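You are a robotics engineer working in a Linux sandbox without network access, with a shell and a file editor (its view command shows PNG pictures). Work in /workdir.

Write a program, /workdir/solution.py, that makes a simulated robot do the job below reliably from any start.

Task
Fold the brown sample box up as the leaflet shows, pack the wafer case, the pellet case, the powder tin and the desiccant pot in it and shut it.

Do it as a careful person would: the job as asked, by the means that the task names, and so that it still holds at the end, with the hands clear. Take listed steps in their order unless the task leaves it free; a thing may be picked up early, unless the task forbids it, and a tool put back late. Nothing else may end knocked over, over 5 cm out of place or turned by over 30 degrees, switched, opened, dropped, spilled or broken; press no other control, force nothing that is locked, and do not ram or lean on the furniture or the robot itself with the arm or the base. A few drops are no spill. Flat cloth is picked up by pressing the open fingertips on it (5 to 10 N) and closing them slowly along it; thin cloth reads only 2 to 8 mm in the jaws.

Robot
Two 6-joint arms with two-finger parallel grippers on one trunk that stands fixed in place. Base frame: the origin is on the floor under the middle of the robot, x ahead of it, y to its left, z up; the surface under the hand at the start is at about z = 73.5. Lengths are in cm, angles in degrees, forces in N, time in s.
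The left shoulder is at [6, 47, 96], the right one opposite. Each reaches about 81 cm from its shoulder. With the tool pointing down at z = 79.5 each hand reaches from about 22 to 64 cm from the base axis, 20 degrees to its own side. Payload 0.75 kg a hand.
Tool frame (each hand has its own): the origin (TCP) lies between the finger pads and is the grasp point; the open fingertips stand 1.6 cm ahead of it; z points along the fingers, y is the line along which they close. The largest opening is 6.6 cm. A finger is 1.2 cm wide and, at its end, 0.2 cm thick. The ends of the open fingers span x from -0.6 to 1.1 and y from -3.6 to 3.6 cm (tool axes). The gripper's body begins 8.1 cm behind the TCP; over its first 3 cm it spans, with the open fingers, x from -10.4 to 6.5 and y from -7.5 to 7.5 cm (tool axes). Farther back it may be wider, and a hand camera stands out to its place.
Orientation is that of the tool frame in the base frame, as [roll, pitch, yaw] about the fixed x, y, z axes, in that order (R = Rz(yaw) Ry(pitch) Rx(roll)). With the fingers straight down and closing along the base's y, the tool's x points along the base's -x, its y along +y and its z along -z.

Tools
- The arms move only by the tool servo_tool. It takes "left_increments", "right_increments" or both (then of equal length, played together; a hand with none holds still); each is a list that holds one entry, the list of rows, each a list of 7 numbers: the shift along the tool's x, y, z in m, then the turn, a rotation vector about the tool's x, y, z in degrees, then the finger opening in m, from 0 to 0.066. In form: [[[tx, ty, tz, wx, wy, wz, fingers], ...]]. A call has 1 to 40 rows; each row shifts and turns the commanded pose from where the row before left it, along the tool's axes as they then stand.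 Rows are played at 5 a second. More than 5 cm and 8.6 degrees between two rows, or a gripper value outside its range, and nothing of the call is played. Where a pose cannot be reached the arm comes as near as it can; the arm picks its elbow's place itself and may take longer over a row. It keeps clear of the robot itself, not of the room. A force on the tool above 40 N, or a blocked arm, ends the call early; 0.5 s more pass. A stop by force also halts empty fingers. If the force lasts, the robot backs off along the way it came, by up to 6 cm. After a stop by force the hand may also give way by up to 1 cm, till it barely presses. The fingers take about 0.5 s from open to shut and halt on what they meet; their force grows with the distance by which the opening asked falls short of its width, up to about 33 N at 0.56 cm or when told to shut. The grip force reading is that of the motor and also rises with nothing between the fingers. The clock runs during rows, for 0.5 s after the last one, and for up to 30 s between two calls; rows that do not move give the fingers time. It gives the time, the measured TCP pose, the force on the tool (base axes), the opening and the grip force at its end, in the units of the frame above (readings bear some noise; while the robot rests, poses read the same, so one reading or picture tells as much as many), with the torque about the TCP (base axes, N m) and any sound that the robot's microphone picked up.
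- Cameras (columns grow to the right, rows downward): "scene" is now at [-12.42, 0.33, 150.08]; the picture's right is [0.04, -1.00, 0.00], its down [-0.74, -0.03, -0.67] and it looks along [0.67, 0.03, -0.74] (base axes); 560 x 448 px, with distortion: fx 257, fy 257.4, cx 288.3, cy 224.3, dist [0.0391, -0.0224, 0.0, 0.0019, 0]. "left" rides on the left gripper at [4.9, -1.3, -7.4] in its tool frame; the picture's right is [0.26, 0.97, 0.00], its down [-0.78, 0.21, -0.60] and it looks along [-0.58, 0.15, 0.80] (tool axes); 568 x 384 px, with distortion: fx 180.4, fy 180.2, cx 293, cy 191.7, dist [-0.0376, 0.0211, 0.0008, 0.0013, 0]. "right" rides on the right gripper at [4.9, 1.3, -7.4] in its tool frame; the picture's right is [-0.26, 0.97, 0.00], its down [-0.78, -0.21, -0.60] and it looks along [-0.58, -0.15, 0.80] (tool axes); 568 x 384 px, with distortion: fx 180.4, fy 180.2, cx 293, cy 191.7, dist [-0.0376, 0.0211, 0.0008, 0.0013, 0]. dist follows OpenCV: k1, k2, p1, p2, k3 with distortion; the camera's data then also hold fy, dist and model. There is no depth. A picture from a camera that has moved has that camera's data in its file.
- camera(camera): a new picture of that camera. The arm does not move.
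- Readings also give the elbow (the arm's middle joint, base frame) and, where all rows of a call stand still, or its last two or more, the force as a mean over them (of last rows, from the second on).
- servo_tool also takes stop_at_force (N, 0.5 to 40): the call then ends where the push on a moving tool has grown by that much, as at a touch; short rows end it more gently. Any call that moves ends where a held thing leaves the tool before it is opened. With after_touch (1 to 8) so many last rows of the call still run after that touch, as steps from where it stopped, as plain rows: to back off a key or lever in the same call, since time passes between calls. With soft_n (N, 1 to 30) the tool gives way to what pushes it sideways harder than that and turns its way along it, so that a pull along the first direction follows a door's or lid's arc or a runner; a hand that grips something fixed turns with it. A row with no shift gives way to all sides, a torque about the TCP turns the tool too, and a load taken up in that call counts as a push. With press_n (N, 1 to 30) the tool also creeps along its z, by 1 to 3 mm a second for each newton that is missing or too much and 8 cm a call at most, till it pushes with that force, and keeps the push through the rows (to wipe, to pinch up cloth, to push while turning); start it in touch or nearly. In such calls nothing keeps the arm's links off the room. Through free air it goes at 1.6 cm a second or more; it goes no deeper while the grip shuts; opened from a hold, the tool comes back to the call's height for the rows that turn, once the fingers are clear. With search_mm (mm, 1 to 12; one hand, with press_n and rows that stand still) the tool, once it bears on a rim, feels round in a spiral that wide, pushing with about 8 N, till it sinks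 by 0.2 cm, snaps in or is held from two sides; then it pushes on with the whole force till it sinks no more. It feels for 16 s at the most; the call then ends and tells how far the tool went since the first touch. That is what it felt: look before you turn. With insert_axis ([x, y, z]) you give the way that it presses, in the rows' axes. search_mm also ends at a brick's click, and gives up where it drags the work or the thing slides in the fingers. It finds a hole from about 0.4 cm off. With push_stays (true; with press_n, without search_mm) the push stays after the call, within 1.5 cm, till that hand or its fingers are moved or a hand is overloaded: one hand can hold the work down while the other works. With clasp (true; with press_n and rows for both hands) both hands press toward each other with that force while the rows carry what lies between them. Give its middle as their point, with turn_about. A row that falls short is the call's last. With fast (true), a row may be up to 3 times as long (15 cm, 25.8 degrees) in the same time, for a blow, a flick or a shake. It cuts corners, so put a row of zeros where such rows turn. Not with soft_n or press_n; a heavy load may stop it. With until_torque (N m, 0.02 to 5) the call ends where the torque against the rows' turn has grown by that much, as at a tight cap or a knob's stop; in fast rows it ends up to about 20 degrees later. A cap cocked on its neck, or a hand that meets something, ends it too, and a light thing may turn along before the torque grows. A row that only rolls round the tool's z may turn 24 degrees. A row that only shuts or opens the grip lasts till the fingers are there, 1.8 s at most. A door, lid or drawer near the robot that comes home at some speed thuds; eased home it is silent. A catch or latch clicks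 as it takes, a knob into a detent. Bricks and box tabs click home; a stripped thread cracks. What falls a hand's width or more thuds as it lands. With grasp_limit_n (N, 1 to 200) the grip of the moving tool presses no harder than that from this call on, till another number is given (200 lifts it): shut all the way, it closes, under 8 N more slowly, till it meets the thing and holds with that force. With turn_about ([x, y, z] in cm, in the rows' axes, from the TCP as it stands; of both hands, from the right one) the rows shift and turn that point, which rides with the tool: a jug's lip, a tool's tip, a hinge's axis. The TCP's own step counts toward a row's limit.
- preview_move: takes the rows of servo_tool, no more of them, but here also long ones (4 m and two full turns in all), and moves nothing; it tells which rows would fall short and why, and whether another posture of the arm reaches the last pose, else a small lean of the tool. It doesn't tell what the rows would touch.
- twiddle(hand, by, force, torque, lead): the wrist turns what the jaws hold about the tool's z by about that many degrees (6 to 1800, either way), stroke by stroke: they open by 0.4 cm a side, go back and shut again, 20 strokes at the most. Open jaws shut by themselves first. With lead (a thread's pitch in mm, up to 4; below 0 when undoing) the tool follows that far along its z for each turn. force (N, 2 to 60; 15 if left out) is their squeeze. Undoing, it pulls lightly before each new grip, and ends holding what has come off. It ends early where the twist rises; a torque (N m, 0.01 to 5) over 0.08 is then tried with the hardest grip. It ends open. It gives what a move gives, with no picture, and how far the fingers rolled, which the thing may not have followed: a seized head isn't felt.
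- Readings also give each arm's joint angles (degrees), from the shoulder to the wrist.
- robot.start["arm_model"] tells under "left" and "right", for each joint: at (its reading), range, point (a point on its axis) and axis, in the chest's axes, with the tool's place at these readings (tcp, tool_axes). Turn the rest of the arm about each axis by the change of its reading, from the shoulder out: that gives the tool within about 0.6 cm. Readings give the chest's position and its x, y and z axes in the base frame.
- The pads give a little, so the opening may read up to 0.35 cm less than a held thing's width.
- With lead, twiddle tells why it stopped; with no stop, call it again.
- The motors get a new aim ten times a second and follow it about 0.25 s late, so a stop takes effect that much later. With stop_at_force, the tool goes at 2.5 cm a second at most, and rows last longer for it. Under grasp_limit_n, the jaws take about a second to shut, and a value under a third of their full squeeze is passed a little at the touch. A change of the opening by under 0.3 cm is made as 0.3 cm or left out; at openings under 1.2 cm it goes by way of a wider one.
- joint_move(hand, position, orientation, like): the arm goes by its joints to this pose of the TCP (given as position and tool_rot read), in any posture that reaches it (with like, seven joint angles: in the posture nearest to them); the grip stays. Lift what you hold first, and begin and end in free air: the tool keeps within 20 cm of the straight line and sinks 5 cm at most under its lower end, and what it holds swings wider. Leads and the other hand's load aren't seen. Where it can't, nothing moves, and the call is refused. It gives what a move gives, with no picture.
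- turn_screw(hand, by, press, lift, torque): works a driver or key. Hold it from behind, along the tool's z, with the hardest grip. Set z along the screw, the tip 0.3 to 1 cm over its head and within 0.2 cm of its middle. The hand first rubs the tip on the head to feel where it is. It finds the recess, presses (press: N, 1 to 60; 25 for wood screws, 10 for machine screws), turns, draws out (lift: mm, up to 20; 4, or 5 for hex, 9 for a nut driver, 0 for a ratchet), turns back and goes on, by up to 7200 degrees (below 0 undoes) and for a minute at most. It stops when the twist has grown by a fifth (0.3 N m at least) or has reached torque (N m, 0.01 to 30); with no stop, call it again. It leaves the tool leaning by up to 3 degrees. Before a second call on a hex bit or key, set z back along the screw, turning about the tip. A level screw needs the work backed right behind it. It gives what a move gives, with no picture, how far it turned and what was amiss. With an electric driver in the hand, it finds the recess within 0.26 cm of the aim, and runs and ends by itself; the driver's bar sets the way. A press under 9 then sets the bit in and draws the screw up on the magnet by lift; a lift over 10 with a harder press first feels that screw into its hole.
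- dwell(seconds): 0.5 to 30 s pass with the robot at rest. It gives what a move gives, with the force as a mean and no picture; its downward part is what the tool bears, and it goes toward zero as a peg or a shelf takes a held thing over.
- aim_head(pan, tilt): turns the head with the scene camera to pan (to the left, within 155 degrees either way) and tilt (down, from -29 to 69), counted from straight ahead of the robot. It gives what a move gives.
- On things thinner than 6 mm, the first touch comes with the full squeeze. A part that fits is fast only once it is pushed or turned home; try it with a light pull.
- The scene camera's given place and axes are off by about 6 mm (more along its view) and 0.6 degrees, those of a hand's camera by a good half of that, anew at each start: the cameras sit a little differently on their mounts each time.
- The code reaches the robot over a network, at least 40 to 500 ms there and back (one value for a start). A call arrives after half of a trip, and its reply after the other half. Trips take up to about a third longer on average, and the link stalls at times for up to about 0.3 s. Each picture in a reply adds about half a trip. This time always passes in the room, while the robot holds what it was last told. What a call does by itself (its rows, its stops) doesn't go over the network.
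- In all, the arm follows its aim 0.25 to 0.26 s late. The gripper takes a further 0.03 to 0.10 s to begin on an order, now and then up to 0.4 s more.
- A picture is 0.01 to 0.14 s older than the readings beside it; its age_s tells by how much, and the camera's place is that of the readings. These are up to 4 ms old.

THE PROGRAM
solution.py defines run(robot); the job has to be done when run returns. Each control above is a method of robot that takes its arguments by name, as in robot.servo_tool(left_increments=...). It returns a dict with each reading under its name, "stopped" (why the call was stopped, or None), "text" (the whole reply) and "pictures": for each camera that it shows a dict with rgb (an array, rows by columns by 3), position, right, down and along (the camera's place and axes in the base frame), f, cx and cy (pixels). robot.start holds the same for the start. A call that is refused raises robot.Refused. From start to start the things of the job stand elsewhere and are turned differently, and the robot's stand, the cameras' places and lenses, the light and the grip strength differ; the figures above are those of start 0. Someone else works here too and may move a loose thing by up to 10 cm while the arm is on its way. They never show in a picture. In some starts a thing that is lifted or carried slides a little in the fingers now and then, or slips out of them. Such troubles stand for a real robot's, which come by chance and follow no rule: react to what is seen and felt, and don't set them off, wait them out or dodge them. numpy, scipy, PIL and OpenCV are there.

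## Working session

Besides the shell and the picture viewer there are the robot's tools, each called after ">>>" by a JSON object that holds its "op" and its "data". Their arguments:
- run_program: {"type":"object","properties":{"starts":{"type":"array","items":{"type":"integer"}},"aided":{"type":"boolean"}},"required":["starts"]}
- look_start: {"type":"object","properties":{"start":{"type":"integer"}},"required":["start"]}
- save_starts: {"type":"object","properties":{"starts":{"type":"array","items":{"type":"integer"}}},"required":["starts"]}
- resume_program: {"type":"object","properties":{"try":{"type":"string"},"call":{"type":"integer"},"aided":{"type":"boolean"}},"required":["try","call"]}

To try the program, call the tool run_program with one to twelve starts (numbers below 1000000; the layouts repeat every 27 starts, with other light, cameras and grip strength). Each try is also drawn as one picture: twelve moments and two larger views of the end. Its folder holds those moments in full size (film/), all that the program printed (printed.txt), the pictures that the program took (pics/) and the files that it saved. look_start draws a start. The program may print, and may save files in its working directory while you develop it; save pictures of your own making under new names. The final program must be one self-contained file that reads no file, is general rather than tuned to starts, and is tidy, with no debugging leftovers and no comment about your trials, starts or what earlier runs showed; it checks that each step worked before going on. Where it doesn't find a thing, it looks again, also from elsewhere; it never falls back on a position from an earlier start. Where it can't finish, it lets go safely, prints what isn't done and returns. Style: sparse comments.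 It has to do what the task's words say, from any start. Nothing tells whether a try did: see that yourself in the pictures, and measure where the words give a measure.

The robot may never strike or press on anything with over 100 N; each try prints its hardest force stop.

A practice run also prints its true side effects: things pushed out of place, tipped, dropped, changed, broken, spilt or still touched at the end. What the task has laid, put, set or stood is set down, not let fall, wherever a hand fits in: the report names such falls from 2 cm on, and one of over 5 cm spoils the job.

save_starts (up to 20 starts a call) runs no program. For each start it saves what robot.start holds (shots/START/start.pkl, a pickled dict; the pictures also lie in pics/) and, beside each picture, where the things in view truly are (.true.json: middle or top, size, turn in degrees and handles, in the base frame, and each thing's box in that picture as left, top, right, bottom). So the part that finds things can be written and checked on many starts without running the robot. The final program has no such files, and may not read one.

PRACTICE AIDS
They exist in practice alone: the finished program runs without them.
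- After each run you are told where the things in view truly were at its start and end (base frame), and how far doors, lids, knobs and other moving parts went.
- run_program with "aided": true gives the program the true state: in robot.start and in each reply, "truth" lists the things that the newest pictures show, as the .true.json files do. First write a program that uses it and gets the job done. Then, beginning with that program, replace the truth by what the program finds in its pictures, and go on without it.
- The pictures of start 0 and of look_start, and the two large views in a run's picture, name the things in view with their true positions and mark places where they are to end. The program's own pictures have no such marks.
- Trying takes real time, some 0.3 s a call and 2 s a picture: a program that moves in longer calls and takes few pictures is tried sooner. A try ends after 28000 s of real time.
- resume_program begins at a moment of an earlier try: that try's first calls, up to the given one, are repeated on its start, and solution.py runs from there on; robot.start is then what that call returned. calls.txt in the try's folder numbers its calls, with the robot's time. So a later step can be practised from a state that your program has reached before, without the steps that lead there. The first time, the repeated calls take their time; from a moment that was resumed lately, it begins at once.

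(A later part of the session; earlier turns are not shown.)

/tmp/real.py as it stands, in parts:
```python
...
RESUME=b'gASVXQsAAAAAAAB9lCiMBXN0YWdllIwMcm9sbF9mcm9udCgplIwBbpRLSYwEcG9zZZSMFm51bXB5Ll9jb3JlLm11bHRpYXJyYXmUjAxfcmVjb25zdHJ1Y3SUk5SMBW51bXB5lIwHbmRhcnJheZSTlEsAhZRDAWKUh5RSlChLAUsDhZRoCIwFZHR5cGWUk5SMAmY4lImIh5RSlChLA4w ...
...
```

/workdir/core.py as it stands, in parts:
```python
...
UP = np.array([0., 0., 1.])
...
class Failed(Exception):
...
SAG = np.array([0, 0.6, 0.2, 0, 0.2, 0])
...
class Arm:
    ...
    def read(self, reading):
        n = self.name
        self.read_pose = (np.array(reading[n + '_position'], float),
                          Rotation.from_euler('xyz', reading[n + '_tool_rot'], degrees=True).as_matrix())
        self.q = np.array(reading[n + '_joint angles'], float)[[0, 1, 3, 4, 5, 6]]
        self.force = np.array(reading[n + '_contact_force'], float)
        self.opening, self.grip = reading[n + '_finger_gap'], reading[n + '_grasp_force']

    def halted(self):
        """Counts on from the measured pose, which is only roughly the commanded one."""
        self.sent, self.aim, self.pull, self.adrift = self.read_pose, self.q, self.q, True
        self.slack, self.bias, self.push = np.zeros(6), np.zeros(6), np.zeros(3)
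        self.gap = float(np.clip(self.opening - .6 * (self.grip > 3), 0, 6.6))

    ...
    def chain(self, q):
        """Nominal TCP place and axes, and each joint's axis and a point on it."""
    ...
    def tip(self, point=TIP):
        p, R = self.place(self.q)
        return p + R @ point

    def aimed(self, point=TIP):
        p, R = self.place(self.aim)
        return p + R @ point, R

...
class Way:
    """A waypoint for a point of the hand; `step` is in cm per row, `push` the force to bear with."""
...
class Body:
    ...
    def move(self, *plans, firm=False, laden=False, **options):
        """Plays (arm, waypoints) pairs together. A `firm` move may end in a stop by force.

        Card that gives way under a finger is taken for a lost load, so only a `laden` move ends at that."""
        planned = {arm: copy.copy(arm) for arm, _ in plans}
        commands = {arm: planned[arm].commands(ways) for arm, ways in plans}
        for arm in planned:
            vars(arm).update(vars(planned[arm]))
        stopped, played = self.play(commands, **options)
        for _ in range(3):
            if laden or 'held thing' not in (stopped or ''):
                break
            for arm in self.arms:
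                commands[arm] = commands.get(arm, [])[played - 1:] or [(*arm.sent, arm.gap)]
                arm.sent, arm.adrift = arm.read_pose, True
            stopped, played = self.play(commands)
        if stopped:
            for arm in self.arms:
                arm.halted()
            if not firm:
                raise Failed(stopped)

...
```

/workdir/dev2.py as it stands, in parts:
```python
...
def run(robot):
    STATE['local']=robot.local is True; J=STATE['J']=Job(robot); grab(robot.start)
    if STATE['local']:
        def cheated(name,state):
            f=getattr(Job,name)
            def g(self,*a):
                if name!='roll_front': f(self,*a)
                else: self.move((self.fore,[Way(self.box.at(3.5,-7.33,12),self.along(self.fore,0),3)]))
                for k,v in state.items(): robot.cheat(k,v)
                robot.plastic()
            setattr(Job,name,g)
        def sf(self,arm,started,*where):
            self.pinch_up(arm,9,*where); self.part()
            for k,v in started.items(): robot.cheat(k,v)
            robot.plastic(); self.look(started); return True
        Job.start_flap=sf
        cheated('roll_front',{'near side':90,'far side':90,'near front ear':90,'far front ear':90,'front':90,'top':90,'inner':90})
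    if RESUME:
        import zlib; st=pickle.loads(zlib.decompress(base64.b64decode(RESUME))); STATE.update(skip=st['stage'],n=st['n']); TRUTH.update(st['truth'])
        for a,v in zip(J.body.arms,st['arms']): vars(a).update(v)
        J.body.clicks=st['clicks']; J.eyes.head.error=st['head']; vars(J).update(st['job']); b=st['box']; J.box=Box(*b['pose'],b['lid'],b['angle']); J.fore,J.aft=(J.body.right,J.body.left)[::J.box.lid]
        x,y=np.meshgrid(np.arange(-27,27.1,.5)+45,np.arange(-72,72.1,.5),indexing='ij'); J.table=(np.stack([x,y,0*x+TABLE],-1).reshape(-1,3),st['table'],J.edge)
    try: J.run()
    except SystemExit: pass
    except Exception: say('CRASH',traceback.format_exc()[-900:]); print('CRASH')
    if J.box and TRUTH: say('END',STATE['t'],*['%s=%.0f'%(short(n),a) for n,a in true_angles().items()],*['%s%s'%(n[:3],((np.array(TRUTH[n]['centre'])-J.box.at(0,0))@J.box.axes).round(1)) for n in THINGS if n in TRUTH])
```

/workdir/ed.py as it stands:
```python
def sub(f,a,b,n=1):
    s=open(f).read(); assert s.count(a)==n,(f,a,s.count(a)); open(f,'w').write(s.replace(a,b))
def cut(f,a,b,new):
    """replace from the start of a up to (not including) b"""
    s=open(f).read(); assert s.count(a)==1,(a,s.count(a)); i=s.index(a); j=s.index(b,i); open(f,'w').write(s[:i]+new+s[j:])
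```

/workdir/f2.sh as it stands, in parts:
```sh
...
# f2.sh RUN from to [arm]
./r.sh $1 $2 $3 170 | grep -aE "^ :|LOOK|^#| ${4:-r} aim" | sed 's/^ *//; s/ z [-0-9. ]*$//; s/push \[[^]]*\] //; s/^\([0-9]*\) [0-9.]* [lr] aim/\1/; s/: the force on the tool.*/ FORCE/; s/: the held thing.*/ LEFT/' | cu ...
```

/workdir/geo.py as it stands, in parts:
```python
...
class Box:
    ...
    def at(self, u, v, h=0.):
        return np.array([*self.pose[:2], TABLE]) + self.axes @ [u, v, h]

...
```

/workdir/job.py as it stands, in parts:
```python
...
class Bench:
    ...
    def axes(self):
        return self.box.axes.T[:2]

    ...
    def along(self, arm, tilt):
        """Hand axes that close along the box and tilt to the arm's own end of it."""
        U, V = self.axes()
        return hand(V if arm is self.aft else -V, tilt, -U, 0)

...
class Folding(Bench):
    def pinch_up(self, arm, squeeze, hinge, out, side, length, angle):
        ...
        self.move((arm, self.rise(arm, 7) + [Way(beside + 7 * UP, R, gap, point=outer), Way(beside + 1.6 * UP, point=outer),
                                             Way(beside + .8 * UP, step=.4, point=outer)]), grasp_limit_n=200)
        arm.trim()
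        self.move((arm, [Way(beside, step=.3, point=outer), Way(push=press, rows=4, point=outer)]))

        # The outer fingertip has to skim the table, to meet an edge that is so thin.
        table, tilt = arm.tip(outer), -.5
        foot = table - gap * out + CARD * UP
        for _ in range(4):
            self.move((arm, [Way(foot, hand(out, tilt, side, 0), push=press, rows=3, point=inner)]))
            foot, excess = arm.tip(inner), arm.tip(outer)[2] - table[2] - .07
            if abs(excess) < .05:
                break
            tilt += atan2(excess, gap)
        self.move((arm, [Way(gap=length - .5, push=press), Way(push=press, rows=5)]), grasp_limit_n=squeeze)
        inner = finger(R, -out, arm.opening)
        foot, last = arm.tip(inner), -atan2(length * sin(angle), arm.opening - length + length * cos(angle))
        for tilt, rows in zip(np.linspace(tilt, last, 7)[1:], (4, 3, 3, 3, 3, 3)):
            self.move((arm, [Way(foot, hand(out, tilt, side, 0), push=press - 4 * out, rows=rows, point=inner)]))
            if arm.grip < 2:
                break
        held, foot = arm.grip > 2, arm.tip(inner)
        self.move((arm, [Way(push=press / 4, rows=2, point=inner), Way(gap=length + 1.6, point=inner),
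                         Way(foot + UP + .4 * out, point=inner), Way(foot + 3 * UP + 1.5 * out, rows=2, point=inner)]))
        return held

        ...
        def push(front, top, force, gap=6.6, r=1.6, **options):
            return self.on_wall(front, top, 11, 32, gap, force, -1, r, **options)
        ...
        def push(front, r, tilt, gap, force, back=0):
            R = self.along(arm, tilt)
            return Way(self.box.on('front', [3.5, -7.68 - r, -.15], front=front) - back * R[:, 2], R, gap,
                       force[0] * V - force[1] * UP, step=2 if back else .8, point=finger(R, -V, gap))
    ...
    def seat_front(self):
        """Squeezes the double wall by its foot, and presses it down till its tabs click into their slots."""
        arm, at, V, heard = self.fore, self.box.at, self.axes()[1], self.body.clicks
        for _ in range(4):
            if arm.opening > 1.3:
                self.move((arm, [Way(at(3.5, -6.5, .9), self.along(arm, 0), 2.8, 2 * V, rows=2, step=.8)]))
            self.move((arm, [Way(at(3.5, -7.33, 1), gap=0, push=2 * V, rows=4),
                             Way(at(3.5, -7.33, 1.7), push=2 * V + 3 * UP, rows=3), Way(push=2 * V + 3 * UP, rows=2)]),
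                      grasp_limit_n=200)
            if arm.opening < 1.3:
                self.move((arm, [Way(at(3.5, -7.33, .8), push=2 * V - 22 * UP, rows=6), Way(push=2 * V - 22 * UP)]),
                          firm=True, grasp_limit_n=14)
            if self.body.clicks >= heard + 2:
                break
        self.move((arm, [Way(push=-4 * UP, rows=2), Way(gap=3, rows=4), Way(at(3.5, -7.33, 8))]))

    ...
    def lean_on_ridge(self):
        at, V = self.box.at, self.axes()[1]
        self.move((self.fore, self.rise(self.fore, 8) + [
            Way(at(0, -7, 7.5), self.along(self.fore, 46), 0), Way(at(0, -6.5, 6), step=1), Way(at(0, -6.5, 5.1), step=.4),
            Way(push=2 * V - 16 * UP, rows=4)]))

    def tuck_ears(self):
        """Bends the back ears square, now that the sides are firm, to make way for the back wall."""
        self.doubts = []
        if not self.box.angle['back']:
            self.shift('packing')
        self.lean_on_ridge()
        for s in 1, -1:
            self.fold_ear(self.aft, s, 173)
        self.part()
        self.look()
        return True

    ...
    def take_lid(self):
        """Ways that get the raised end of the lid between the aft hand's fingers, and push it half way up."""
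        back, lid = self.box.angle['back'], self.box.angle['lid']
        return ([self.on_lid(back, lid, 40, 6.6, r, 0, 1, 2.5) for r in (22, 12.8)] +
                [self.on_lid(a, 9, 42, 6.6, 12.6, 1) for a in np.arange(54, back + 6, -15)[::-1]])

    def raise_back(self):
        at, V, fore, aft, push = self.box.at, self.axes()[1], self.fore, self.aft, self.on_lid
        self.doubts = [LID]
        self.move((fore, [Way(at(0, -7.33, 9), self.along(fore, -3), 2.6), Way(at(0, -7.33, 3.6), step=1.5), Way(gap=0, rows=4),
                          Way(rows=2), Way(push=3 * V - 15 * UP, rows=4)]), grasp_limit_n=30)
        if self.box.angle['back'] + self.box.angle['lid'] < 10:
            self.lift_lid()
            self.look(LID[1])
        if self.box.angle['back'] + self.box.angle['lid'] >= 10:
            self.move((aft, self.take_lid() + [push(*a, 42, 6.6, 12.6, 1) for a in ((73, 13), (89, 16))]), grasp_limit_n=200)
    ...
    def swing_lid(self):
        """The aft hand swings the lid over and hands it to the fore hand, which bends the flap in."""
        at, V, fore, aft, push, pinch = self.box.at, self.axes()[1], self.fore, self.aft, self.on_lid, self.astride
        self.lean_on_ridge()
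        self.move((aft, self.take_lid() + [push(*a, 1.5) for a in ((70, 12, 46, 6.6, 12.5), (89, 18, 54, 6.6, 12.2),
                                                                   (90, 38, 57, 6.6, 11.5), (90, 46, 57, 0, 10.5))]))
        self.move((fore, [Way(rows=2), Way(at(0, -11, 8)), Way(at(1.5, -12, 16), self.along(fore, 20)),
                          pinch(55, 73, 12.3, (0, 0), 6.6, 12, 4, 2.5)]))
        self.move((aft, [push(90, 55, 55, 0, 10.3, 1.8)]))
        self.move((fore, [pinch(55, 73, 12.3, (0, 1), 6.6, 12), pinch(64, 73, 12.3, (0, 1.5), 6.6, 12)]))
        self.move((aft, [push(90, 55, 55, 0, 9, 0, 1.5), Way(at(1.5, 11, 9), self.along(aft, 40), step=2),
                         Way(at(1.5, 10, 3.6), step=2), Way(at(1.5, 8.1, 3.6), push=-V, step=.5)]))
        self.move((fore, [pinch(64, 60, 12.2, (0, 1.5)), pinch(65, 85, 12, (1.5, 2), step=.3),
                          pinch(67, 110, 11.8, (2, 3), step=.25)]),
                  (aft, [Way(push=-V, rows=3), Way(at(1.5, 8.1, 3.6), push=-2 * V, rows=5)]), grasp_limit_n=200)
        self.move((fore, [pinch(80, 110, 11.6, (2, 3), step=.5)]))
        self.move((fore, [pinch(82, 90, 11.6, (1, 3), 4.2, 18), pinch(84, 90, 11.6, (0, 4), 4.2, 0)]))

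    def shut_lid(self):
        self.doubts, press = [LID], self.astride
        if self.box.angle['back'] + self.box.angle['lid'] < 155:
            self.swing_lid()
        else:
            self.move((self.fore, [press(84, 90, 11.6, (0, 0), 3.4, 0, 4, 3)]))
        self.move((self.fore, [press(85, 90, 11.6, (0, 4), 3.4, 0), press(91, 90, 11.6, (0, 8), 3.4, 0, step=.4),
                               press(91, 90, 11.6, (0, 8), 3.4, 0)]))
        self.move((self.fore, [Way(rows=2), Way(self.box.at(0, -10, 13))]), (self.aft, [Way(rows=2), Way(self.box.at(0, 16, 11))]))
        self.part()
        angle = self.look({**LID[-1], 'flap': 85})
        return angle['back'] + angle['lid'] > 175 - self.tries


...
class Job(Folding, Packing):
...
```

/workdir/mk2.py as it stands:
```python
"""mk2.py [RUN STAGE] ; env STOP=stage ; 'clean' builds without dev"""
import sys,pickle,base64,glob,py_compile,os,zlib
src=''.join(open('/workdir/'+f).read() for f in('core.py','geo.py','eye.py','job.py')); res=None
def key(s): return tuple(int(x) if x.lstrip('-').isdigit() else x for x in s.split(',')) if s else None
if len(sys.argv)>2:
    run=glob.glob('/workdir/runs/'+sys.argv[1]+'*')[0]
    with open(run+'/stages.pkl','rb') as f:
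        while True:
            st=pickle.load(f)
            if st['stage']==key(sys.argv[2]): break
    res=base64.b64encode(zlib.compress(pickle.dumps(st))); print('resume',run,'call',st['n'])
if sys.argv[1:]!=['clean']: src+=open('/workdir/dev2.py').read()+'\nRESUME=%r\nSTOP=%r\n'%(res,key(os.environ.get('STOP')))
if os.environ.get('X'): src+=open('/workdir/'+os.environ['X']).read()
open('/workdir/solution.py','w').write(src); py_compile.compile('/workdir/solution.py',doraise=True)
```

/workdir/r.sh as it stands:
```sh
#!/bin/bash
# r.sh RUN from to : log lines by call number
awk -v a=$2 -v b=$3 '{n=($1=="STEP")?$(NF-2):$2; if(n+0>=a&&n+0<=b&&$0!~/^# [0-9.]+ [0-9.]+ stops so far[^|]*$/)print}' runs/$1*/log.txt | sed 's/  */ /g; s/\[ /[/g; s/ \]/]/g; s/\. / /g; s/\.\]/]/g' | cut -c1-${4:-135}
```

```bash
cd /workdir && for f in core geo eye job; do cp $f.py ${f}_ctx11.py; done; cat > e1.py <<'EOF'
from ed import *
sub('core.py','''    def halted(self):
        """Counts on from the measured pose, which is only roughly the commanded one."""
        self.sent, self.aim, self.pull, self.adrift = self.read_pose, self.q, self.q, True
''','''    def resume(self):
        """Counts the rows on from the measured pose, which gives the commanded one only roughly."""
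        self.sent, self.adrift = self.chain(self.q - SAG)[:2], True

    def halted(self):
        self.resume()
        self.aim = self.pull = self.q
''')
sub('core.py','''        self.read_pose = (np.array(reading[n + '_position'], float),
                          Rotation.from_euler('xyz', reading[n + '_tool_rot'], degrees=True).as_matrix())
''','')
sub('core.py','''                arm.sent, arm.adrift = arm.read_pose, True
''','''                arm.resume()
''')
sub('job.py','''        self.move((fore, [pinch(64, 60, 12.2, (0, 1.5)), pinch(65, 85, 12, (1.5, 2), step=.3),
                          pinch(67, 110, 11.8, (2, 3), step=.25)]),
                  (aft, [Way(push=-V, rows=3), Way(at(1.5, 8.1, 3.6), push=-2 * V, rows=5)]), grasp_limit_n=200)
''','''        for tilt in -3, -12:
            self.move((fore, [pinch(64, 60, 12.2, (0, 1.5), gap, tilt, step=.4) for gap in (6.6, 6.6, 4.3, 4.3)]),
                      grasp_limit_n=200)
            self.move((fore, [pinch(64, 60, 12.2, (0, 1.5)), pinch(65, 85, 12, (1.5, 2), step=.3),
                              pinch(67, 110, 11.8, (2, 3), step=.25)]),
                      (aft, [Way(push=-V, rows=3), Way(at(1.5, 8.1, 3.6), push=-2 * V, rows=5)]))
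            if (fore.aimed()[0] - fore.tip()) @ V < 1.3:
                break
        else:
            raise Failed('the flap does not bend in')
''')
EOF
python3 e1.py; grep -n read_pose *.py | grep -v _ctx | grep -v solution | head; python3 mk2.py 045_start113 shut_lid
```

```text
dev0.py:33:        o=robot.joint_move(hand=arm.name,position=list(p),orientation=[180,0,180]); B.read(o); say(o['text'][-300:] if 0 else '',arm.read_pose[0]-p)
e1.py:4:        self.sent, self.aim, self.pull, self.adrift = self.read_pose, self.q, self.q, True
e1.py:13:sub('core.py','''        self.read_pose = (np.array(reading[n + '_position'], float),
e1.py:16:sub('core.py','''                arm.sent, arm.adrift = arm.read_pose, True
shape.py:9:    c=cam.load(fs[i][:-4]); p0,R0=L.read_pose; p1,R1=L.place(L.q); M=turn(L.error[9:12])
resume /workdir/runs/045_start113 call 453
```

```bash
cd /workdir && cat > e1.py <<'EOF'
from ed import *
sub('mk2.py','''if len(sys.argv)>2:
    run=glob.glob('/workdir/runs/'+sys.argv[1]+'*')[0]
''','''res=[]
for R_,S_ in zip(sys.argv[1::2],sys.argv[2::2]):
    run=glob.glob('/workdir/runs/'+R_+'*')[0]
''')
sub('mk2.py',"key(sys.argv[2]): break","key(S_): break")
sub('mk2.py',"res=base64.b64encode(zlib.compress(pickle.dumps(st)));","res.append(base64.b64encode(zlib.compress(pickle.dumps(st))));")
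sub('dev2.py',"import zlib; st=pickle.loads(zlib.decompress(base64.b64decode(RESUME)));","import zlib; st=min((pickle.loads(zlib.decompress(base64.b64decode(r))) for r in RESUME),key=lambda s:sum(np.abs(a.q-v['q']).sum() for a,v in zip(J.body.arms,s['arms'])));")
EOF
python3 e1.py; python3 mk2.py 045_start113 shut_lid 045_start116 shut_lid
```

```text
resume /workdir/runs/045_start113 call 453
resume /workdir/runs/045_start116 call 471
```

>>> {"op": "resume_program", "data": {"try": "045_start113", "call": 453, "aided": true}}

```text
start 113: the program ran to its end; ended at 998 s after 83 calls; force stops 0; side effects: none; picture: runs/046_start113/film.png
truly, at the start (base frame, cm): brown sample box middle [46.3, 3.4, 73.6], turned 3.0 degrees; wafer case middle [40.8, 45.2, 74.4], turned -163.0 degrees; brown sample box inside top [46.3, 3.6, 73.8], turned 3.0 degrees; pellet case middle [55.6, 37.8, 74.4], turned 36.0 degrees; powder tin middle [46.0, -20.0, 74.5], turned -151.0 degrees; desiccant pot middle [34.8, -15.5, 74.5], turned 0.0 degrees; brown sample box left lid wing middle [35.9, 22.9, 73.6], turned to 0.0 degrees (shut 90.0, open 0.0); brown sample box lid flap middle [45.1, 32.1, 73.6], turned to 0.0 degrees (shut 90.0, open 0.0); brown sample box lid middle [45.5, 23.0, 73.6], turned to 0.0 degrees (shut 90.0, open 0.0); brown sample box left back ear middle [35.4, 12.9, 73.6], turned to 0.0 degrees (shut 90.0, open 0.0); brown sample box back wall middle [45.9, 13.5, 73.6], turned to -0.0 degrees (shut 90.0, open 0.0); brown sample box right lid wing middle [55.0, 23.7, 73.6], turned to 0.0 degrees (shut 90.0, open 0.0); brown sample box left front ear middle [36.3, -7.3, 73.6], turned to -0.0 degrees (shut 90.0, open 0.0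); brown sample box left side middle [35.8, 2.9, 73.6], turned to -0.0 degrees (shut 90.0, open 0.0); brown sample box right back ear middle [56.4, 13.9, 73.6], turned to 0.0 degrees (shut 90.0, open 0.0); brown sample box front wall middle [46.8, -6.7, 73.6], turned to -0.0 degrees (shut 90.0, open 0.0)
truly, at the end (base frame, cm): brown sample box middle [49.3, -32.6, 73.6], turned 13.0 degrees; wafer case middle [45.2, -29.4, 74.7], turned 103.0 degrees; brown sample box inside top [49.3, -32.4, 73.8], turned 13.0 degrees; pellet case middle [51.2, -28.0, 74.7], turned -80.0 degrees; powder tin middle [47.1, -36.2, 74.8], turned -87.0 degrees; desiccant pot middle [52.8, -33.2, 74.8], turned 54.0 degrees; brown sample box left side middle [41.4, -34.5, 76.1], turned to 89.8 degrees (shut 90.0, open 0.0); brown sample box wall top middle [51.0, -39.7, 78.4], turned to 94.7 degrees (shut 90.0, open 0.0); brown sample box front wall middle [51.1, -40.0, 76.1], turned to 89.4 degrees (shut 90.0, open 0.0); brown sample box inner wall middle [50.9, -39.3, 76.0], turned to 84.5 degrees (shut 90.0, open 0.0); brown sample box left lid wing middle [38.3, -20.5, 82.4], turned to 85.6 degrees (shut 90.0, open 0.0); brown sample box left back ear middle [42.3, -26.6, 76.1], turned to 87.6 degrees (shut 90.0, open 0.0); brown sample box lid flap middle [45.1, -15.1, 89.1], turned to 65.5 degrees (shut 90.0, open 0.0); brown sample box lid middle [45.6, -17.3, 81.3], turned to 45.3 degrees (shut 90.0, open 0.0); brown sample box right side middle [57.2, -30.7, 76.1], turned to 89.8 degrees (shut 90.0, open 0.0); brown sample box back wall middle [47.0, -22.8, 74.3], turned to 16.0 degrees (shut 90.0, open 0.0)
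truly, parts that move: brown sample box left lid wing turns from 90 (shut) to 0 (open) degrees: 0 at the start, 0 to 172 on the way, 85.6 at the end; brown sample box lid flap turns from 90 (shut) to 0 (open) degrees: 0 at the start, -5.1 to 131.8 on the way, 65.5 at the end; brown sample box lid turns from 90 (shut) to 0 (open) degrees: 0 at the start, -0.3 to 91.9 on the way, 45.3 at the end; brown sample box left back ear turns from 90 (shut) to 0 (open) degrees: 0 at the start, -26.8 to 166.3 on the way, 87.6 at the end; brown sample box back wall turns from 90 (shut) to 0 (open) degrees: -0 at the start, -0.3 to 90.5 on the way, 16 at the end; brown sample box right lid wing turns from 90 (shut) to 0 (open) degrees: 0 at the start, 0 to 172 on the way, 84.9 at the end; brown sample box left front ear turns from 90 (shut) to 0 (open) degrees: -0 at the start, -26.8 to 157.1 on the way, 89.6 at the end; brown sample box left side turns from 90 (shut) to 0 (open) degrees: -0 at the start, -0 to 147.2 on the way, 89.8 at the end
Trying again: the box is not where it was
Trying again: the left hand cannot reach [ 45. -25.  90.]
Trying again: the left hand cannot reach [ 45. -26.  90.]
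Trying again: the left hand cannot reach [ 44. -20.  90.]
Trying again: the left hand cannot reach [ 44. -21.  90.]
Not done: shut the lid
```

>>> {"op": "resume_program", "data": {"try": "045_start116", "call": 471, "aided": true}}

```text
start 116: the program ran to its end; ended at 969 s after 17 calls; force stops 0; side effects: none; picture: runs/047_start116/film.png
truly, at the start (base frame, cm): brown sample box middle [47.3, -5.3, 73.6], turned 19.0 degrees; wafer case middle [41.0, 32.7, 74.4], turned -100.0 degrees; brown sample box inside top [47.2, -5.1, 73.8], turned 19.0 degrees; pellet case middle [60.1, 23.1, 74.4], turned -85.0 degrees; powder tin middle [66.5, -29.8, 74.5], turned -101.0 degrees; desiccant pot middle [57.3, -26.7, 74.5], turned 106.0 degrees; brown sample box lid middle [40.7, 13.2, 73.6], turned to 0.0 degrees (shut 90.0, open 0.0); brown sample box lid flap middle [37.7, 21.8, 73.6], turned to 0.0 degrees (shut 90.0, open 0.0); brown sample box left lid wing middle [31.6, 10.4, 73.6], turned to 0.0 degrees (shut 90.0, open 0.0); brown sample box right lid wing middle [49.6, 16.7, 73.6], turned to 0.0 degrees (shut 90.0, open 0.0); brown sample box back wall middle [43.9, 4.2, 73.6], turned to -0.0 degrees (shut 90.0, open 0.0); brown sample box left back ear middle [34.0, 0.7, 73.6], turned to 0.0 degrees (shut 90.0, open 0.0); brown sample box right back ear middle [53.9, 7.7, 73.6], turned to 0.0 degrees (shut 90.0, open 0.0); brown sample box left side middle [37.3, -8.8, 73.6], turned to -0.0 degrees (shut 90.0, open 0.0); brown sample box right side middle [57.2, -1.7, 73.6], turned to -0.0 degrees (shut 90.0, open 0.0); brown sample box front wall middle [50.6, -14.8, 73.6], turned to -0.0 degrees (shut 90.0, open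 0.0)
truly, at the end (base frame, cm): brown sample box middle [42.4, -5.6, 73.6], turned 0.0 degrees; brown sample box inside top [42.4, -5.5, 73.8], turned 0.0 degrees; column lid middle [56.1, 59.5, 74.5], turned 180.0 degrees; relief valve middle [63.0, 51.5, 75.5], turned 180.0 degrees; brass nut middle [59.0, 67.0, 74.3], turned 180.0 degrees; brown sample box wall top middle [42.4, -13.0, 78.4], turned to 93.3 degrees (shut 90.0, open 0.0); column lid middle [64.3, 59.5, 74.5], turned 180.0 degrees; brown sample box front wall middle [42.4, -13.3, 76.1], turned to 89.5 degrees (shut 90.0, open 0.0); brown sample box inner wall middle [42.4, -12.6, 76.0], turned to 86.6 degrees (shut 90.0, open 0.0); pressure gauge middle [71.0, 51.5, 75.3], turned 180.0 degrees
truly, parts that move: brown sample box lid turns from 90 (shut) to 0 (open) degrees: 0 at the start, -0.1 to 95.1 on the way, 95.1 at the end; brown sample box lid flap turns from 90 (shut) to 0 (open) degrees: 0 at the start, 0 to 106.1 on the way, 83.6 at the end; brown sample box left lid wing turns from 90 (shut) to 0 (open) degrees: 0 at the start, 0 to 172 on the way, 89.9 at the end; brown sample box right lid wing turns from 90 (shut) to 0 (open) degrees: 0 at the start, 0 to 172 on the way, 90.3 at the end; brown sample box back wall turns from 90 (shut) to 0 (open) degrees: -0 at the start, -0.2 to 90.5 on the way, 87.5 at the end; brown sample box left back ear turns from 90 (shut) to 0 (open) degrees: 0 at the start, -28.7 to 168.4 on the way, 89.4 at the end; brown sample box right back ear turns from 90 (shut) to 0 (open) degrees: 0 at the start, -21.3 to 166.7 on the way, 89.4 at the end; brown sample box left side turns from 90 (shut) to 0 (open) degrees: -0 at the start, -0 to 148.1 on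 the way, 89.7 at the end
The box is folded, packed and shut.
```

```bash
cd /workdir && ./r.sh 046_start113 458 500 150 | grep -av " l aim"| sed 's/push \[[^]]*\] //; s/ z [-0-9. ]*$//' | head -48; ./r.sh 047_start116 477 486 150 | grep -av " l aim"| sed 's/push \[[^]]*\] //; s/ z [-0-9. ]*$//'
```

```text
  458 851.5 r aim [1.5 -6.41 9.93] err [-0.17 -0.12 -0.45] F [2 2 2] gap 6.61 0.1
 : 458 lid=64
 : 459 fBE=90
  460 857.3 r aim [1.5 -5.24 10.68] err [0.09 -0.63 -0.39] F [-8 -9 1] gap 4.23 0.0
  461 859.5 r aim [1.5 -4.35 8.88] err [0.11 -0.79 -0.86] F [9 1 -2] gap 3.29 1.1
 : 461 back=86 lid=79 flap=79
  462 861.7 r aim [1.5 -4.84 6.04] err [0.67 -0.37 1.15] F [-2 -8 20] gap 3.81 11.3
 : 462 flap=86
  463 863.8 r aim [1.5 -5.88 6.46] err [0.6 -1.76 -0.69] F [-7 -10 2] gap 4.23 2.3
 : 463 lid=90 flap=-3
  464 865.5 r aim [1.5 -5.59 5.04] err [1.08 -2.01 0.32] F [-7 -13 21] gap 3.6 3.9
 : 464 top=90 inner=89
  465 867.3 r aim [-0 -10 13] err [-0.2 -0.06 -0.72] F [9 6 -2] gap 3.46 0.1
 : 465 back=49 lid=51 flap=17
  466 868.9 r aim [-3.41 -12 12] err [-0.12 -0.17 -0.17] F [8 4 -2] gap 3.46 0.1
LOOK 469 3 0.89 [43.1 -3.4 -0.6] d [-0.2 -0.1 -0.6] back=47/49 lid=48/51 flap=85/17 nFE=84/90 nBE=84/88 fFE=83/90 fBE=84/89
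STEP shut_lid call 469 t 868.9
  470 872.9 r aim [0 -6.5 5.1] err [0.24 -0.34 -0.2] F [2 1 17] gap 0.0 17.9
 : 470 fBE=86
 : 471 lid=61 flap=20 nBE=101
  472 884.0 r aim [1.5 -5.95 15.56] err [2.12 -2.72 0.03] F [-7 -15 4] gap 6.44 0.1
 : 472 back=64 flap=26 nW=87 fBE=99 fW=88
 : 473 flap=22
  474 886.9 r aim [1.5 -6.41 9.93] err [1.38 -1.82 -0.57] F [9 0 4] gap 6.51 0.0
 : 474 flap=132 nBE=103
 : 475 back=45 lid=52 flap=68 nBE=88 fBE=86
  476 892.7 r aim [1.5 -5.24 10.68] err [0.05 -0.37 -0.39] F [-5 -5 1] gap 4.27 0.0
 : 476 back=42 flap=72
  477 894.9 r aim [1.5 -4.35 8.88] err [-0.48 -0.14 -0.97] F [8 6 -4] gap 3.29 0.1
  478 896.8 r aim [1.5 -4.84 6.04] err [-0.48 -0.04 -0.59] F [1 -0 3] gap 3.29 0.0
  479 898.8 r aim [1.5 -5.88 6.46] err [-0.13 -0.55 -0.83] F [-7 -6 1] gap 4.2 0.0
  480 900.5 r aim [1.5 -5.59 5.04] err [-0.3 -0.92 -1.62] F [-3 -3 1] gap 3.39 0.1
  481 902.3 r aim [0 -10 13] err [0.09 -0.52 -0.65] F [9 8 -3] gap 3.39 0.1
 : 481 flap=68
  482 903.9 r aim [-2.95 -12 12] err [0.08 -0.48 -0.4] F [7 5 -2] gap 3.39 0.1
LOOK 485 3 0.93 [45.6 -8 14.1] d [-0.2 -0.1 -0.9] inner=92/88 back=42/41 lid=51/52 flap=85/68 nFE=84/90 nBE=84/88 nW=92/87 fFE=83/90 fW=92/87
STEP shut_lid call 485 t 903.9
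  486 907.9 r aim [-0 -6.5 5.1] err [0.21 -0.37 -0.12] F [7 2 18] gap 0.0 18.6
 : 487 lid=60 nBE=113
 : 488 nBE=117
  489 920.5 r aim [1.5 -5.95 15.56] err [-0.18 -0.67 -0.32] F [-10 -7 -1] gap 6.58 0.2
 : 489 back=70 fBE=117
  491 923.5 r aim [1.5 -6.41 9.93] err [0.09 1.71 1.03] F [2 6 13] gap 6.61 0.0
 : 492 back=74 lid=57 nBE=121 fBE=120
  493 929.4 r aim [1.5 -5.24 10.68] err [0.06 -0.55 -0.47] F [-10 -9 -0] gap 4.27 0.2
 : 493 back=39 lid=52 nBE=88 fBE=85
  494 931.5 r aim [1.5 -4.35 8.88] err [-0.15 0.15 -0.49] F [3 1 4] gap 3.29 0.0
 : 494 back=32 lid=75 flap=103
  478 952.9 r aim [1.5 -5.24 10.68] err [-0.06 -0.52 -0.69] F [-9 -8 0] gap 4.36 0.1
  479 955.2 r aim [1.5 -4.35 8.88] err [-0.12 -0.56 -1] F [9 2 -1] gap 3.31 1.1
 : 479 back=86 lid=78 flap=90
  480 957.1 r aim [1.5 -4.84 6.04] err [0.08 -0.11 -0.1] F [0 -3 9] gap 3.24 0.0
 : 480 lid=86 flap=102
  481 959.2 r aim [1.5 -5.88 6.46] err [-0.44 -0.23 -0.75] F [-8 -7 2] gap 4.18 0.5
 : 481 lid=89 flap=90
  482 961.1 r aim [1.5 -5.59 5.04] err [-0.28 -0.4 -0.56] F [-4 -4 11] gap 3.31 0.1
 : 482 top=94 lid=95 flap=84
  483 963.1 r aim [-0 -10 13] err [-0.25 -0.18 -0.66] F [6 6 -1] gap 3.38 0.0
  484 964.9 r aim [-3.42 -12 12] err [-0.22 -0.12 -0.33] F [7 4 -2] gap 3.38 0.1
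```

```bash
cd /workdir && for f in runs/04[1-5]_*/log.txt; do grep -aE "aim \[ *1.5 +-4.84" $f | head -1 | sed 's/  */ /g; s/push \[[^]]*\] //; s/ z [-0-9. ]*$//; s/aim [^e]*//' | tr '\n' ' '; grep -aE "aim \[ *1.5 +-5.59" $f | head -1 | sed 's/  */ /g; s/push \[[^]]*\] //; s/ z [-0-9. ]*$//; s/.*aim [^e]*//' ; done
```

```text
 . 454 1031.4 l err [-0.01 0.05 -0.07] F [-0. 3. 11.] gap 3.22 0.0 err [-0.17 -0.17 -0.34] F [ 4. -4. 16.] gap 3.43 0.6
 . 418 965.0 r err [-0.09 0.01 -0.11] F [-1. -4. 13.] gap 3.4 0.1 err [-0.24 -0.22 -0.61] F [-3. -2. 14.] gap 3.35 0.0
 . 453 1030.5 r err [ 0.04 -0.02 0.05] F [ 0. -4. 15.] gap 3.36 0.0 err [-0.26 -0.43 -0.16] F [-1. 0. 20.] gap 3.47 1.8
 . 458 868.3 r err [-0.15 -0.01 -0.01] F [ 1. -2. 9.] gap 3.28 0.0 err [-0.13 -0.39 -0.15] F [-1. -1. 20.] gap 3.42 2.6
 . 440 974.4 r err [-0.06 0.14 0.04] F [ 0. -4. 15.] gap 3.4 0.0 err [-0.32 -0.12 -0.44] F [-5. -5. 15.] gap 3.37 0.2
 . 415 914.4 r err [ 0.04 -0.19 0.05] F [-1. -3. 13.] gap 3.36 0.0 err [-0.18 -0.4 -0.34] F [-4. -3. 14.] gap 3.42 0.3
 . 428 972.7 r err [ 0.04 0.04 -0.03] F [-2. -3. 10.] gap 3.44 0.1 err [-0.07 -0.19 -0.2 ] F [ 4. 3. 17.] gap 3.48 0.3
 . 461 859.8 r err [ 1.08 -1.84 -0.72] F [ 1. -8. 4.] gap 3.95 23.0 err [ 1.03 -2.13 0.22] F [ -7. -12. 22.] gap 3.5 3.7
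 . 450 953.4 r err [-0.13 0.11 -0.17] F [-1. -5. 12.] gap 3.26 0.0 err [-0.33 -0.23 -0.76] F [-4. -4. 14.] gap 3.4 0.1
 . 479 954.9 r err [ 0.96 -1.93 -0.78] F [ 2. -7. 4.] gap 3.56 7.3 err [ 0.86 -1.96 0.2 ] F [ -5. -10. 22.] gap 3.49 3.1
 . 472 926.6 r err [ 0.03 -0.03 -0.12] F [-2. -4. 12.] gap 3.36 0.1 err [-0.24 -0.15 -0.53] F [ 2. 2. 15.] gap 3.36 0.1
 . 414 791.0 r err [0.15 0.17 0.32] F [ 2. -2. 4.] gap 3.37 0.2 err [-0.14 0.06 -0.31] F [-3. -4. 4.] gap 3.4 0.6
 . 411 822.1 r err [-0.35 0.09 -0.02] F [-2. -3. 11.] gap 3.33 0.2 err [-0.42 -0.45 -0.09] F [-3. -2. 20.] gap 3.43 1.7
 . 396 970.0 r err [0.16 0.17 0.24] F [ 2. -3. 3.] gap 3.32 1.2 err [-0.17 0.15 -0.25] F [-0. 0. 5.] gap 3.42 0.3
```

```bash
cd /workdir && cat > e1.py <<'EOF'
from ed import *
cut('job.py','''        for tilt in -3, -12:
''','''    def shut_lid(self):''','''
    def tuck_flap(self):
        """Bends the flap in from above, and lowers the lid till the flap's end is behind the front wall."""
        arm, V, pinch = self.fore, self.axes()[1], self.astride
        for more in 0, 1, 2:
            self.move((arm, [pinch(62, 60, 12.2, (0, 1.5), gap, -3 - 5 * more) for gap in (6.6, 6.6, 4.3, 4.3)]),
                      grasp_limit_n=200)
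            bent = pinch(63, 110 + 8 * more, 11.8, (2, 2), step=.25)
            self.move((arm, [pinch(62, 60, 12.2, (0, 1.5)), pinch(62, 85, 12, (1.5, 2), step=.3), bent]),
                      (self.aft, [Way(push=-V, rows=3), Way(self.box.at(1.5, 8.1, 3.6), push=-2 * V, rows=5)]))
            bent.p = bent.p + V * np.clip((bent.p - arm.tip(bent.point)) @ V, 0, .9)
            self.move((arm, [bent, pinch(70, 114 + 8 * more, 11.7, (2, 3), step=.5),
                             pinch(80, 110 + 8 * more, 11.6, (2, 3), step=.5)]))
            if arm.grip < 5 and np.linalg.norm(arm.tip() - arm.aimed()[0]) < 1.1:
                return self.move((arm, [pinch(82, 90, 11.6, (1, 3), 4.2, 18), pinch(84, 90, 11.6, (0, 4), 4.2, 0)]))
        raise Failed('the flap does not go in')

''')
sub('job.py','''            self.swing_lid()
''','''            self.swing_lid()
            self.tuck_flap()
''')
sub('job.py','''hands it to the fore hand, which bends the flap in."""''','''hands it to the fore hand, then stands behind the back wall."""''')
EOF
python3 e1.py; grep -n -A36 'def swing_lid' job.py | tail -26;  python3 mk2.py 045_start113 shut_lid 045_start116 shut_lid
```

```text
505-                         Way(at(1.5, 10, 3.6), step=2), Way(at(1.5, 8.1, 3.6), push=-V, step=.5)]))
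506-
507-    def tuck_flap(self):
508-        """Bends the flap in from above, and lowers the lid till the flap's end is behind the front wall."""
509-        arm, V, pinch = self.fore, self.axes()[1], self.astride
510-        for more in 0, 1, 2:
511-            self.move((arm, [pinch(62, 60, 12.2, (0, 1.5), gap, -3 - 5 * more) for gap in (6.6, 6.6, 4.3, 4.3)]),
512-                      grasp_limit_n=200)
513-            bent = pinch(63, 110 + 8 * more, 11.8, (2, 2), step=.25)
514-            self.move((arm, [pinch(62, 60, 12.2, (0, 1.5)), pinch(62, 85, 12, (1.5, 2), step=.3), bent]),
515-                      (self.aft, [Way(push=-V, rows=3), Way(self.box.at(1.5, 8.1, 3.6), push=-2 * V, rows=5)]))
516-            bent.p = bent.p + V * np.clip((bent.p - arm.tip(bent.point)) @ V, 0, .9)
517-            self.move((arm, [bent, pinch(70, 114 + 8 * more, 11.7, (2, 3), step=.5),
518-                             pinch(80, 110 + 8 * more, 11.6, (2, 3), step=.5)]))
519-            if arm.grip < 5 and np.linalg.norm(arm.tip() - arm.aimed()[0]) < 1.1:
520-                return self.move((arm, [pinch(82, 90, 11.6, (1, 3), 4.2, 18), pinch(84, 90, 11.6, (0, 4), 4.2, 0)]))
521-        raise Failed('the flap does not go in')
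522-
523-    def shut_lid(self):
524-        self.doubts, press = [LID], self.astride
525-        if self.box.angle['back'] + self.box.angle['lid'] < 155:
526-            self.swing_lid()
527-            self.tuck_flap()
528-        else:
529-            self.move((self.fore, [press(84, 90, 11.6, (0, 0), 3.4, 0, 4, 3)]))
530-        self.move((self.fore, [press(85, 90, 11.6, (0, 4), 3.4, 0), press(91, 90, 11.6, (0, 8), 3.4, 0, step=.4),
resume /workdir/runs/045_start113 call 453
resume /workdir/runs/045_start116 call 471
```

```bash
cd /workdir && cat > e1.py <<'EOF'
from ed import *
cut('job.py','''        self.lean_on_ridge()
        self.move((aft, self.take_lid() + [push(*a, 1.5)''','''        self.move((fore, [pinch(55, 73, 12.3, (0, 1), 6.6, 12)''','''        back, lid = self.box.angle['back'], self.box.angle['lid']
        self.lean_on_ridge()
        if lid < 25:
            self.move((aft, self.take_lid() + [push(*a, 1.5) for a in ((70, 12, 46, 6.6, 12.5), (89, 18, 54, 6.6, 12.2),
                                                                       (90, 38, 57, 6.6, 11.5), (90, 46, 57, 0, 10.5))]))
        else:      # a lid that has been down is too limp to take the back wall along
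            self.move((aft, [push(back, lid, 55, 0, .8, 0, 7, 3)] + [push(a, lid, 55, 0, .8, 2) for a in (back, 70, 90)] +
                       [Way(push=-V - 7 * UP, rows=3)]))
        self.move((fore, [Way(rows=2), Way(at(0, -11, 8)), Way(at(1.5, -12, 16), self.along(fore, 20)),
                          pinch(55, 73, 12.3, (0, 0), 6.6, 12, 4, 2.5)]))
        if lid < 25:
            self.move((aft, [push(90, 55, 55, 0, 10.3, 1.8)]))
''')
sub('job.py','''        self.move((aft, [push(90, 55, 55, 0, 9, 0, 1.5), Way(''','''        self.move((aft, [push(90, 55, 55, 0, 9 if lid < 25 else 1, 0, 1.5), Way(''')
EOF
python3 e1.py; cat > xl.py <<'EOF'

_tf=Job.tuck_flap
def tf(self):
    if self.tries==0 and self.robot.start['time']<850:
        m=self.move; n=[0]
        def mv(*a,**k):
            m(*a,**k); n[0]+=1
            if n[0]==3: self.move=m; raise Failed('synthetic')
        self.move=mv
    return _tf(self)
Job.tuck_flap=tf
EOF
X=xl.py python3 mk2.py 045_start113 shut_lid 045_start116 shut_lid
```

```text
resume /workdir/runs/045_start113 call 453
resume /workdir/runs/045_start116 call 471
```

>>> {"op": "resume_program", "data": {"try": "045_start113", "call": 453, "aided": true}}

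```text
start 113: the program ran to its end; ended at 905 s after 32 calls; force stops 0; side effects: none; picture: runs/048_start113/film.png
truly, at the start (base frame, cm): brown sample box middle [46.3, 3.4, 73.6], turned 3.0 degrees; wafer case middle [40.8, 45.2, 74.4], turned -163.0 degrees; brown sample box inside top [46.3, 3.6, 73.8], turned 3.0 degrees; pellet case middle [55.6, 37.8, 74.4], turned 36.0 degrees; powder tin middle [46.0, -20.0, 74.5], turned -151.0 degrees; desiccant pot middle [34.8, -15.5, 74.5], turned 0.0 degrees; brown sample box left lid wing middle [35.9, 22.9, 73.6], turned to 0.0 degrees (shut 90.0, open 0.0); brown sample box lid flap middle [45.1, 32.1, 73.6], turned to 0.0 degrees (shut 90.0, open 0.0); brown sample box lid middle [45.5, 23.0, 73.6], turned to 0.0 degrees (shut 90.0, open 0.0); brown sample box left back ear middle [35.4, 12.9, 73.6], turned to 0.0 degrees (shut 90.0, open 0.0); brown sample box back wall middle [45.9, 13.5, 73.6], turned to -0.0 degrees (shut 90.0, open 0.0); brown sample box right lid wing middle [55.0, 23.7, 73.6], turned to 0.0 degrees (shut 90.0, open 0.0); brown sample box left front ear middle [36.3, -7.3, 73.6], turned to -0.0 degrees (shut 90.0, open 0.0); brown sample box left side middle [35.8, 2.9, 73.6], turned to -0.0 degrees (shut 90.0, open 0.0); brown sample box right back ear middle [56.4, 13.9, 73.6], turned to 0.0 degrees (shut 90.0, open 0.0); brown sample box front wall middle [46.8, -6.7, 73.6], turned to -0.0 degrees (shut 90.0, open 0.0)
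truly, at the end (base frame, cm): brown sample box middle [43.3, -6.9, 73.6], turned -1.0 degrees; brown sample box inside top [43.3, -6.7, 73.8], turned -1.0 degrees; brown sample box wall top middle [43.2, -14.2, 78.4], turned to 90.7 degrees (shut 90.0, open 0.0); brown sample box front wall middle [43.2, -14.5, 76.1], turned to 89.4 degrees (shut 90.0, open 0.0); brown sample box inner wall middle [43.2, -13.9, 76.1], turned to 89.2 degrees (shut 90.0, open 0.0); brown sample box lid flap middle [43.2, -13.4, 76.4], turned to 85.8 degrees (shut 90.0, open 0.0); relief valve middle [63.0, 66.5, 75.5], turned 180.0 degrees; column lid middle [56.1, 74.5, 74.5], turned 180.0 degrees
truly, parts that move: brown sample box left lid wing turns from 90 (shut) to 0 (open) degrees: 0 at the start, 0 to 90 on the way, 88.9 at the end; brown sample box lid flap turns from 90 (shut) to 0 (open) degrees: 0 at the start, 0 to 96.9 on the way, 85.8 at the end; brown sample box lid turns from 90 (shut) to 0 (open) degrees: 0 at the start, 0 to 93 on the way, 93 at the end; brown sample box left back ear turns from 90 (shut) to 0 (open) degrees: 0 at the start, 0 to 90 on the way, 89.4 at the end; brown sample box back wall turns from 90 (shut) to 0 (open) degrees: -0 at the start, -0 to 90.5 on the way, 87.4 at the end; brown sample box right lid wing turns from 90 (shut) to 0 (open) degrees: 0 at the start, 0 to 90.6 on the way, 89.5 at the end; brown sample box left front ear turns from 90 (shut) to 0 (open) degrees: -0 at the start, -0 to -0 on the way, -0 at the end; brown sample box left side turns from 90 (shut) to 0 (open) degrees: -0 at the start, -0 to 89.3 on the way, 89.3 at the end
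Trying again: synthetic
The box is folded, packed and shut.
```

```bash
cd /workdir && ./r.sh 048_start113 458 520 150 | sed 's/push \[[^]]*\] //; s/ z [-0-9. ]*$//' | grep -avE "^ *[0-9]+ [0-9.]+ l aim.*(30 12|16 11|32)| find" | head -60
```

```text
  458 851.5 r aim [1.5 -6.41 9.93] err [-0.15 -0.08 -0.28] F [1 1 3] gap 6.61 0.1
 : 458 lid=63
  459 855.1 l aim [1.5 8.1 3.6] err [-0.12 -0.06 -0.66] F [-6 4 3] gap 0.0 18.0
  460 857.0 r aim [1.5 -5.03 11.05] err [0.15 -0.68 -0.42] F [-9 -10 1] gap 4.3 0.2
  461 859.2 l aim [1.5 8.1 3.6] err [0.08 0.08 -0.79] F [-4 5 2] gap 0.0 18.3
  461 859.2 r aim [1.5 -4.04 9.71] err [0.03 -0.64 -0.91] F [10 3 -2] gap 3.36 1.1
 : 461 back=85 lid=76 flap=86
  462 862.7 r aim [1.5 -4.84 6.04] err [0.08 -0.26 0.11] F [1 -1 9] gap 3.33 0.0
 : 462 lid=84 flap=94
STEP regroup call 462 t 862.7
  463 865.3 l aim [1.5 12.6 8.96] err [-0.15 0.23 -1.05] F [7 -4 -5] gap 1.47 0.1
  463 865.3 r aim [1.5 -9.82 10.96] err [-0.22 -0.11 -0.58] F [7 4 -5] gap 4.79 0.2
 : 463 back=82 lid=63 flap=53
STEP make_room call 463 t 865.3
  464 868.2 l aim [-9.19 52.25 22.5] err [-0.29 -0.26 -0.41] F [6 -1 0] gap 6.58 0.1
  464 868.2 r aim [-12.45 -41.69 22.5] err [0.03 -0.15 0.05] F [3 0 -2] gap 6.58 0.0
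LOOK 465 1 0.92 [43.1 -6.2 0.3] d [-0.1 -0.1 -0.7] back=47/82 lid=46/63 nFE=84/90 nBE=84/89 fFE=82/90 fBE=84/89
  466 870.9 r aim [-3.16 -12 12] err [0.07 -0.12 -0.39] F [-4 -2 2] gap 6.58 0.1
 : 466 lid=45
LOOK 469 3 0.94 [43 -6.2 0.7] d [-0.2 -0.1 -0.3] back=47/82 lid=46/45 nFE=84/90 nBE=84/88 fFE=83/90 fBE=84/89
STEP shut_lid call 469 t 870.9
  470 874.9 r aim [-0 -6.5 5.1] err [0.06 -0.32 -0.22] F [-1 -2 18] gap 0.0 18.3
 : 470 top=90 inner=89 back=48 fBE=86
  471 879.0 l aim [-2 7.23 5.63] err [0.1 0.38 -0.68] F [-1 4 12] gap 0.0 16.3
 : 471 back=90 fBE=90
  472 881.9 r aim [1.5 -5.95 15.56] err [0.04 -0.29 -0.31] F [-7 -5 -1] gap 6.61 0.1
  473 883.9 r aim [1.5 -6.41 9.93] err [-0.07 -0.36 -0.53] F [1 2 2] gap 6.61 0.0
 : 473 back=85 lid=71
  474 886.9 l aim [1.5 8.1 3.6] err [-0.1 0.1 -0.73] F [-5 5 4] gap 0.0 16.8
  475 888.8 r aim [1.5 -5.03 11.05] err [0.04 -0.57 -0.29] F [-8 -8 1] gap 4.27 0.0
  476 891.0 l aim [1.5 8.1 3.6] err [0.09 0.12 -0.74] F [-3 5 1] gap 0.0 16.4
  476 891.0 r aim [1.5 -4.04 9.71] err [0.09 -0.62 -0.74] F [8 2 -2] gap 3.33 1.1
 : 476 lid=74 flap=88
  477 894.5 r aim [1.5 -4.84 6.04] err [0.03 -0.17 0.06] F [0 -2 10] gap 3.33 0.1
 : 477 lid=84 flap=97
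  478 896.5 r aim [1.5 -5.88 6.46] err [-0.18 -0.28 -0.49] F [-6 -5 2] gap 4.23 0.1
 : 478 lid=89 flap=90
  479 898.2 r aim [1.5 -5.59 5.04] err [-0.09 -0.45 -0.12] F [1 3 17] gap 3.46 0.9
 : 479 lid=93 flap=86
  480 900.1 r aim [0 -10 13] err [-0.31 -0.15 -0.6] F [8 7 -2] gap 3.43 0.1
  481 901.7 r aim [-3.1 -12 12] err [0.07 -0.35 -0.35] F [7 4 -3] gap 3.43 0.0
LOOK 484 3 0.97 [43.1 -6.9 -1] d [-0.2 0 -0] back=88/87 lid=90/93 nFE=84/90 nBE=84/89 fFE=83/90 fBE=84/89
  485 904.7 l aim [-12.08 53.69 22.5] err [-0.19 -0.21 -0.11] F [5 0 -0] gap 6.58 0.1
  485 904.7 r aim [-10.36 -40.3 22.5] err [-0.13 -0.21 0.04] F [7 0 0] gap 6.61 0.1
```

```bash
cd /workdir && cat > e1.py <<'EOF'
from ed import *
cut('job.py','''        for _ in range(4):
            if arm.opening > 1.3:
''','''            if self.body.clicks >= heard + 2:''','''        for _ in range(4):
            if arm.opening > 1.3:
                self.move((arm, [Way(at(3.5, -6.8, .9), self.along(arm, 0), 2.8, rows=2, step=.8)]))
            self.move((arm, [Way(at(3.5, -7.33, 1), self.along(arm, 0), 0, 2 * V, rows=4),
                             Way(at(3.5, -7.33, 1.7), push=2 * V + 3 * UP, rows=3), Way(push=2 * V + 3 * UP, rows=2)]),
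                      grasp_limit_n=200)
            if arm.opening < 1.3:
                self.move((arm, [Way(push=2 * V - 18 * UP, rows=3)]), firm=True)
                for tilt in -5,-10,-15:
                    self.move((arm, [Way(None, self.along(arm, tilt), push=2 * V - 18 * UP, rows=3, point=np.zeros(3))]), firm=True)
                break
''')
EOF
python3 e1.py; STOP=fold_wing,1 python3 mk2.py 045_start123 lock_front 045_start117 lock_front
```

```text
resume /workdir/runs/045_start123 call 145
resume /workdir/runs/045_start117 call 162
```

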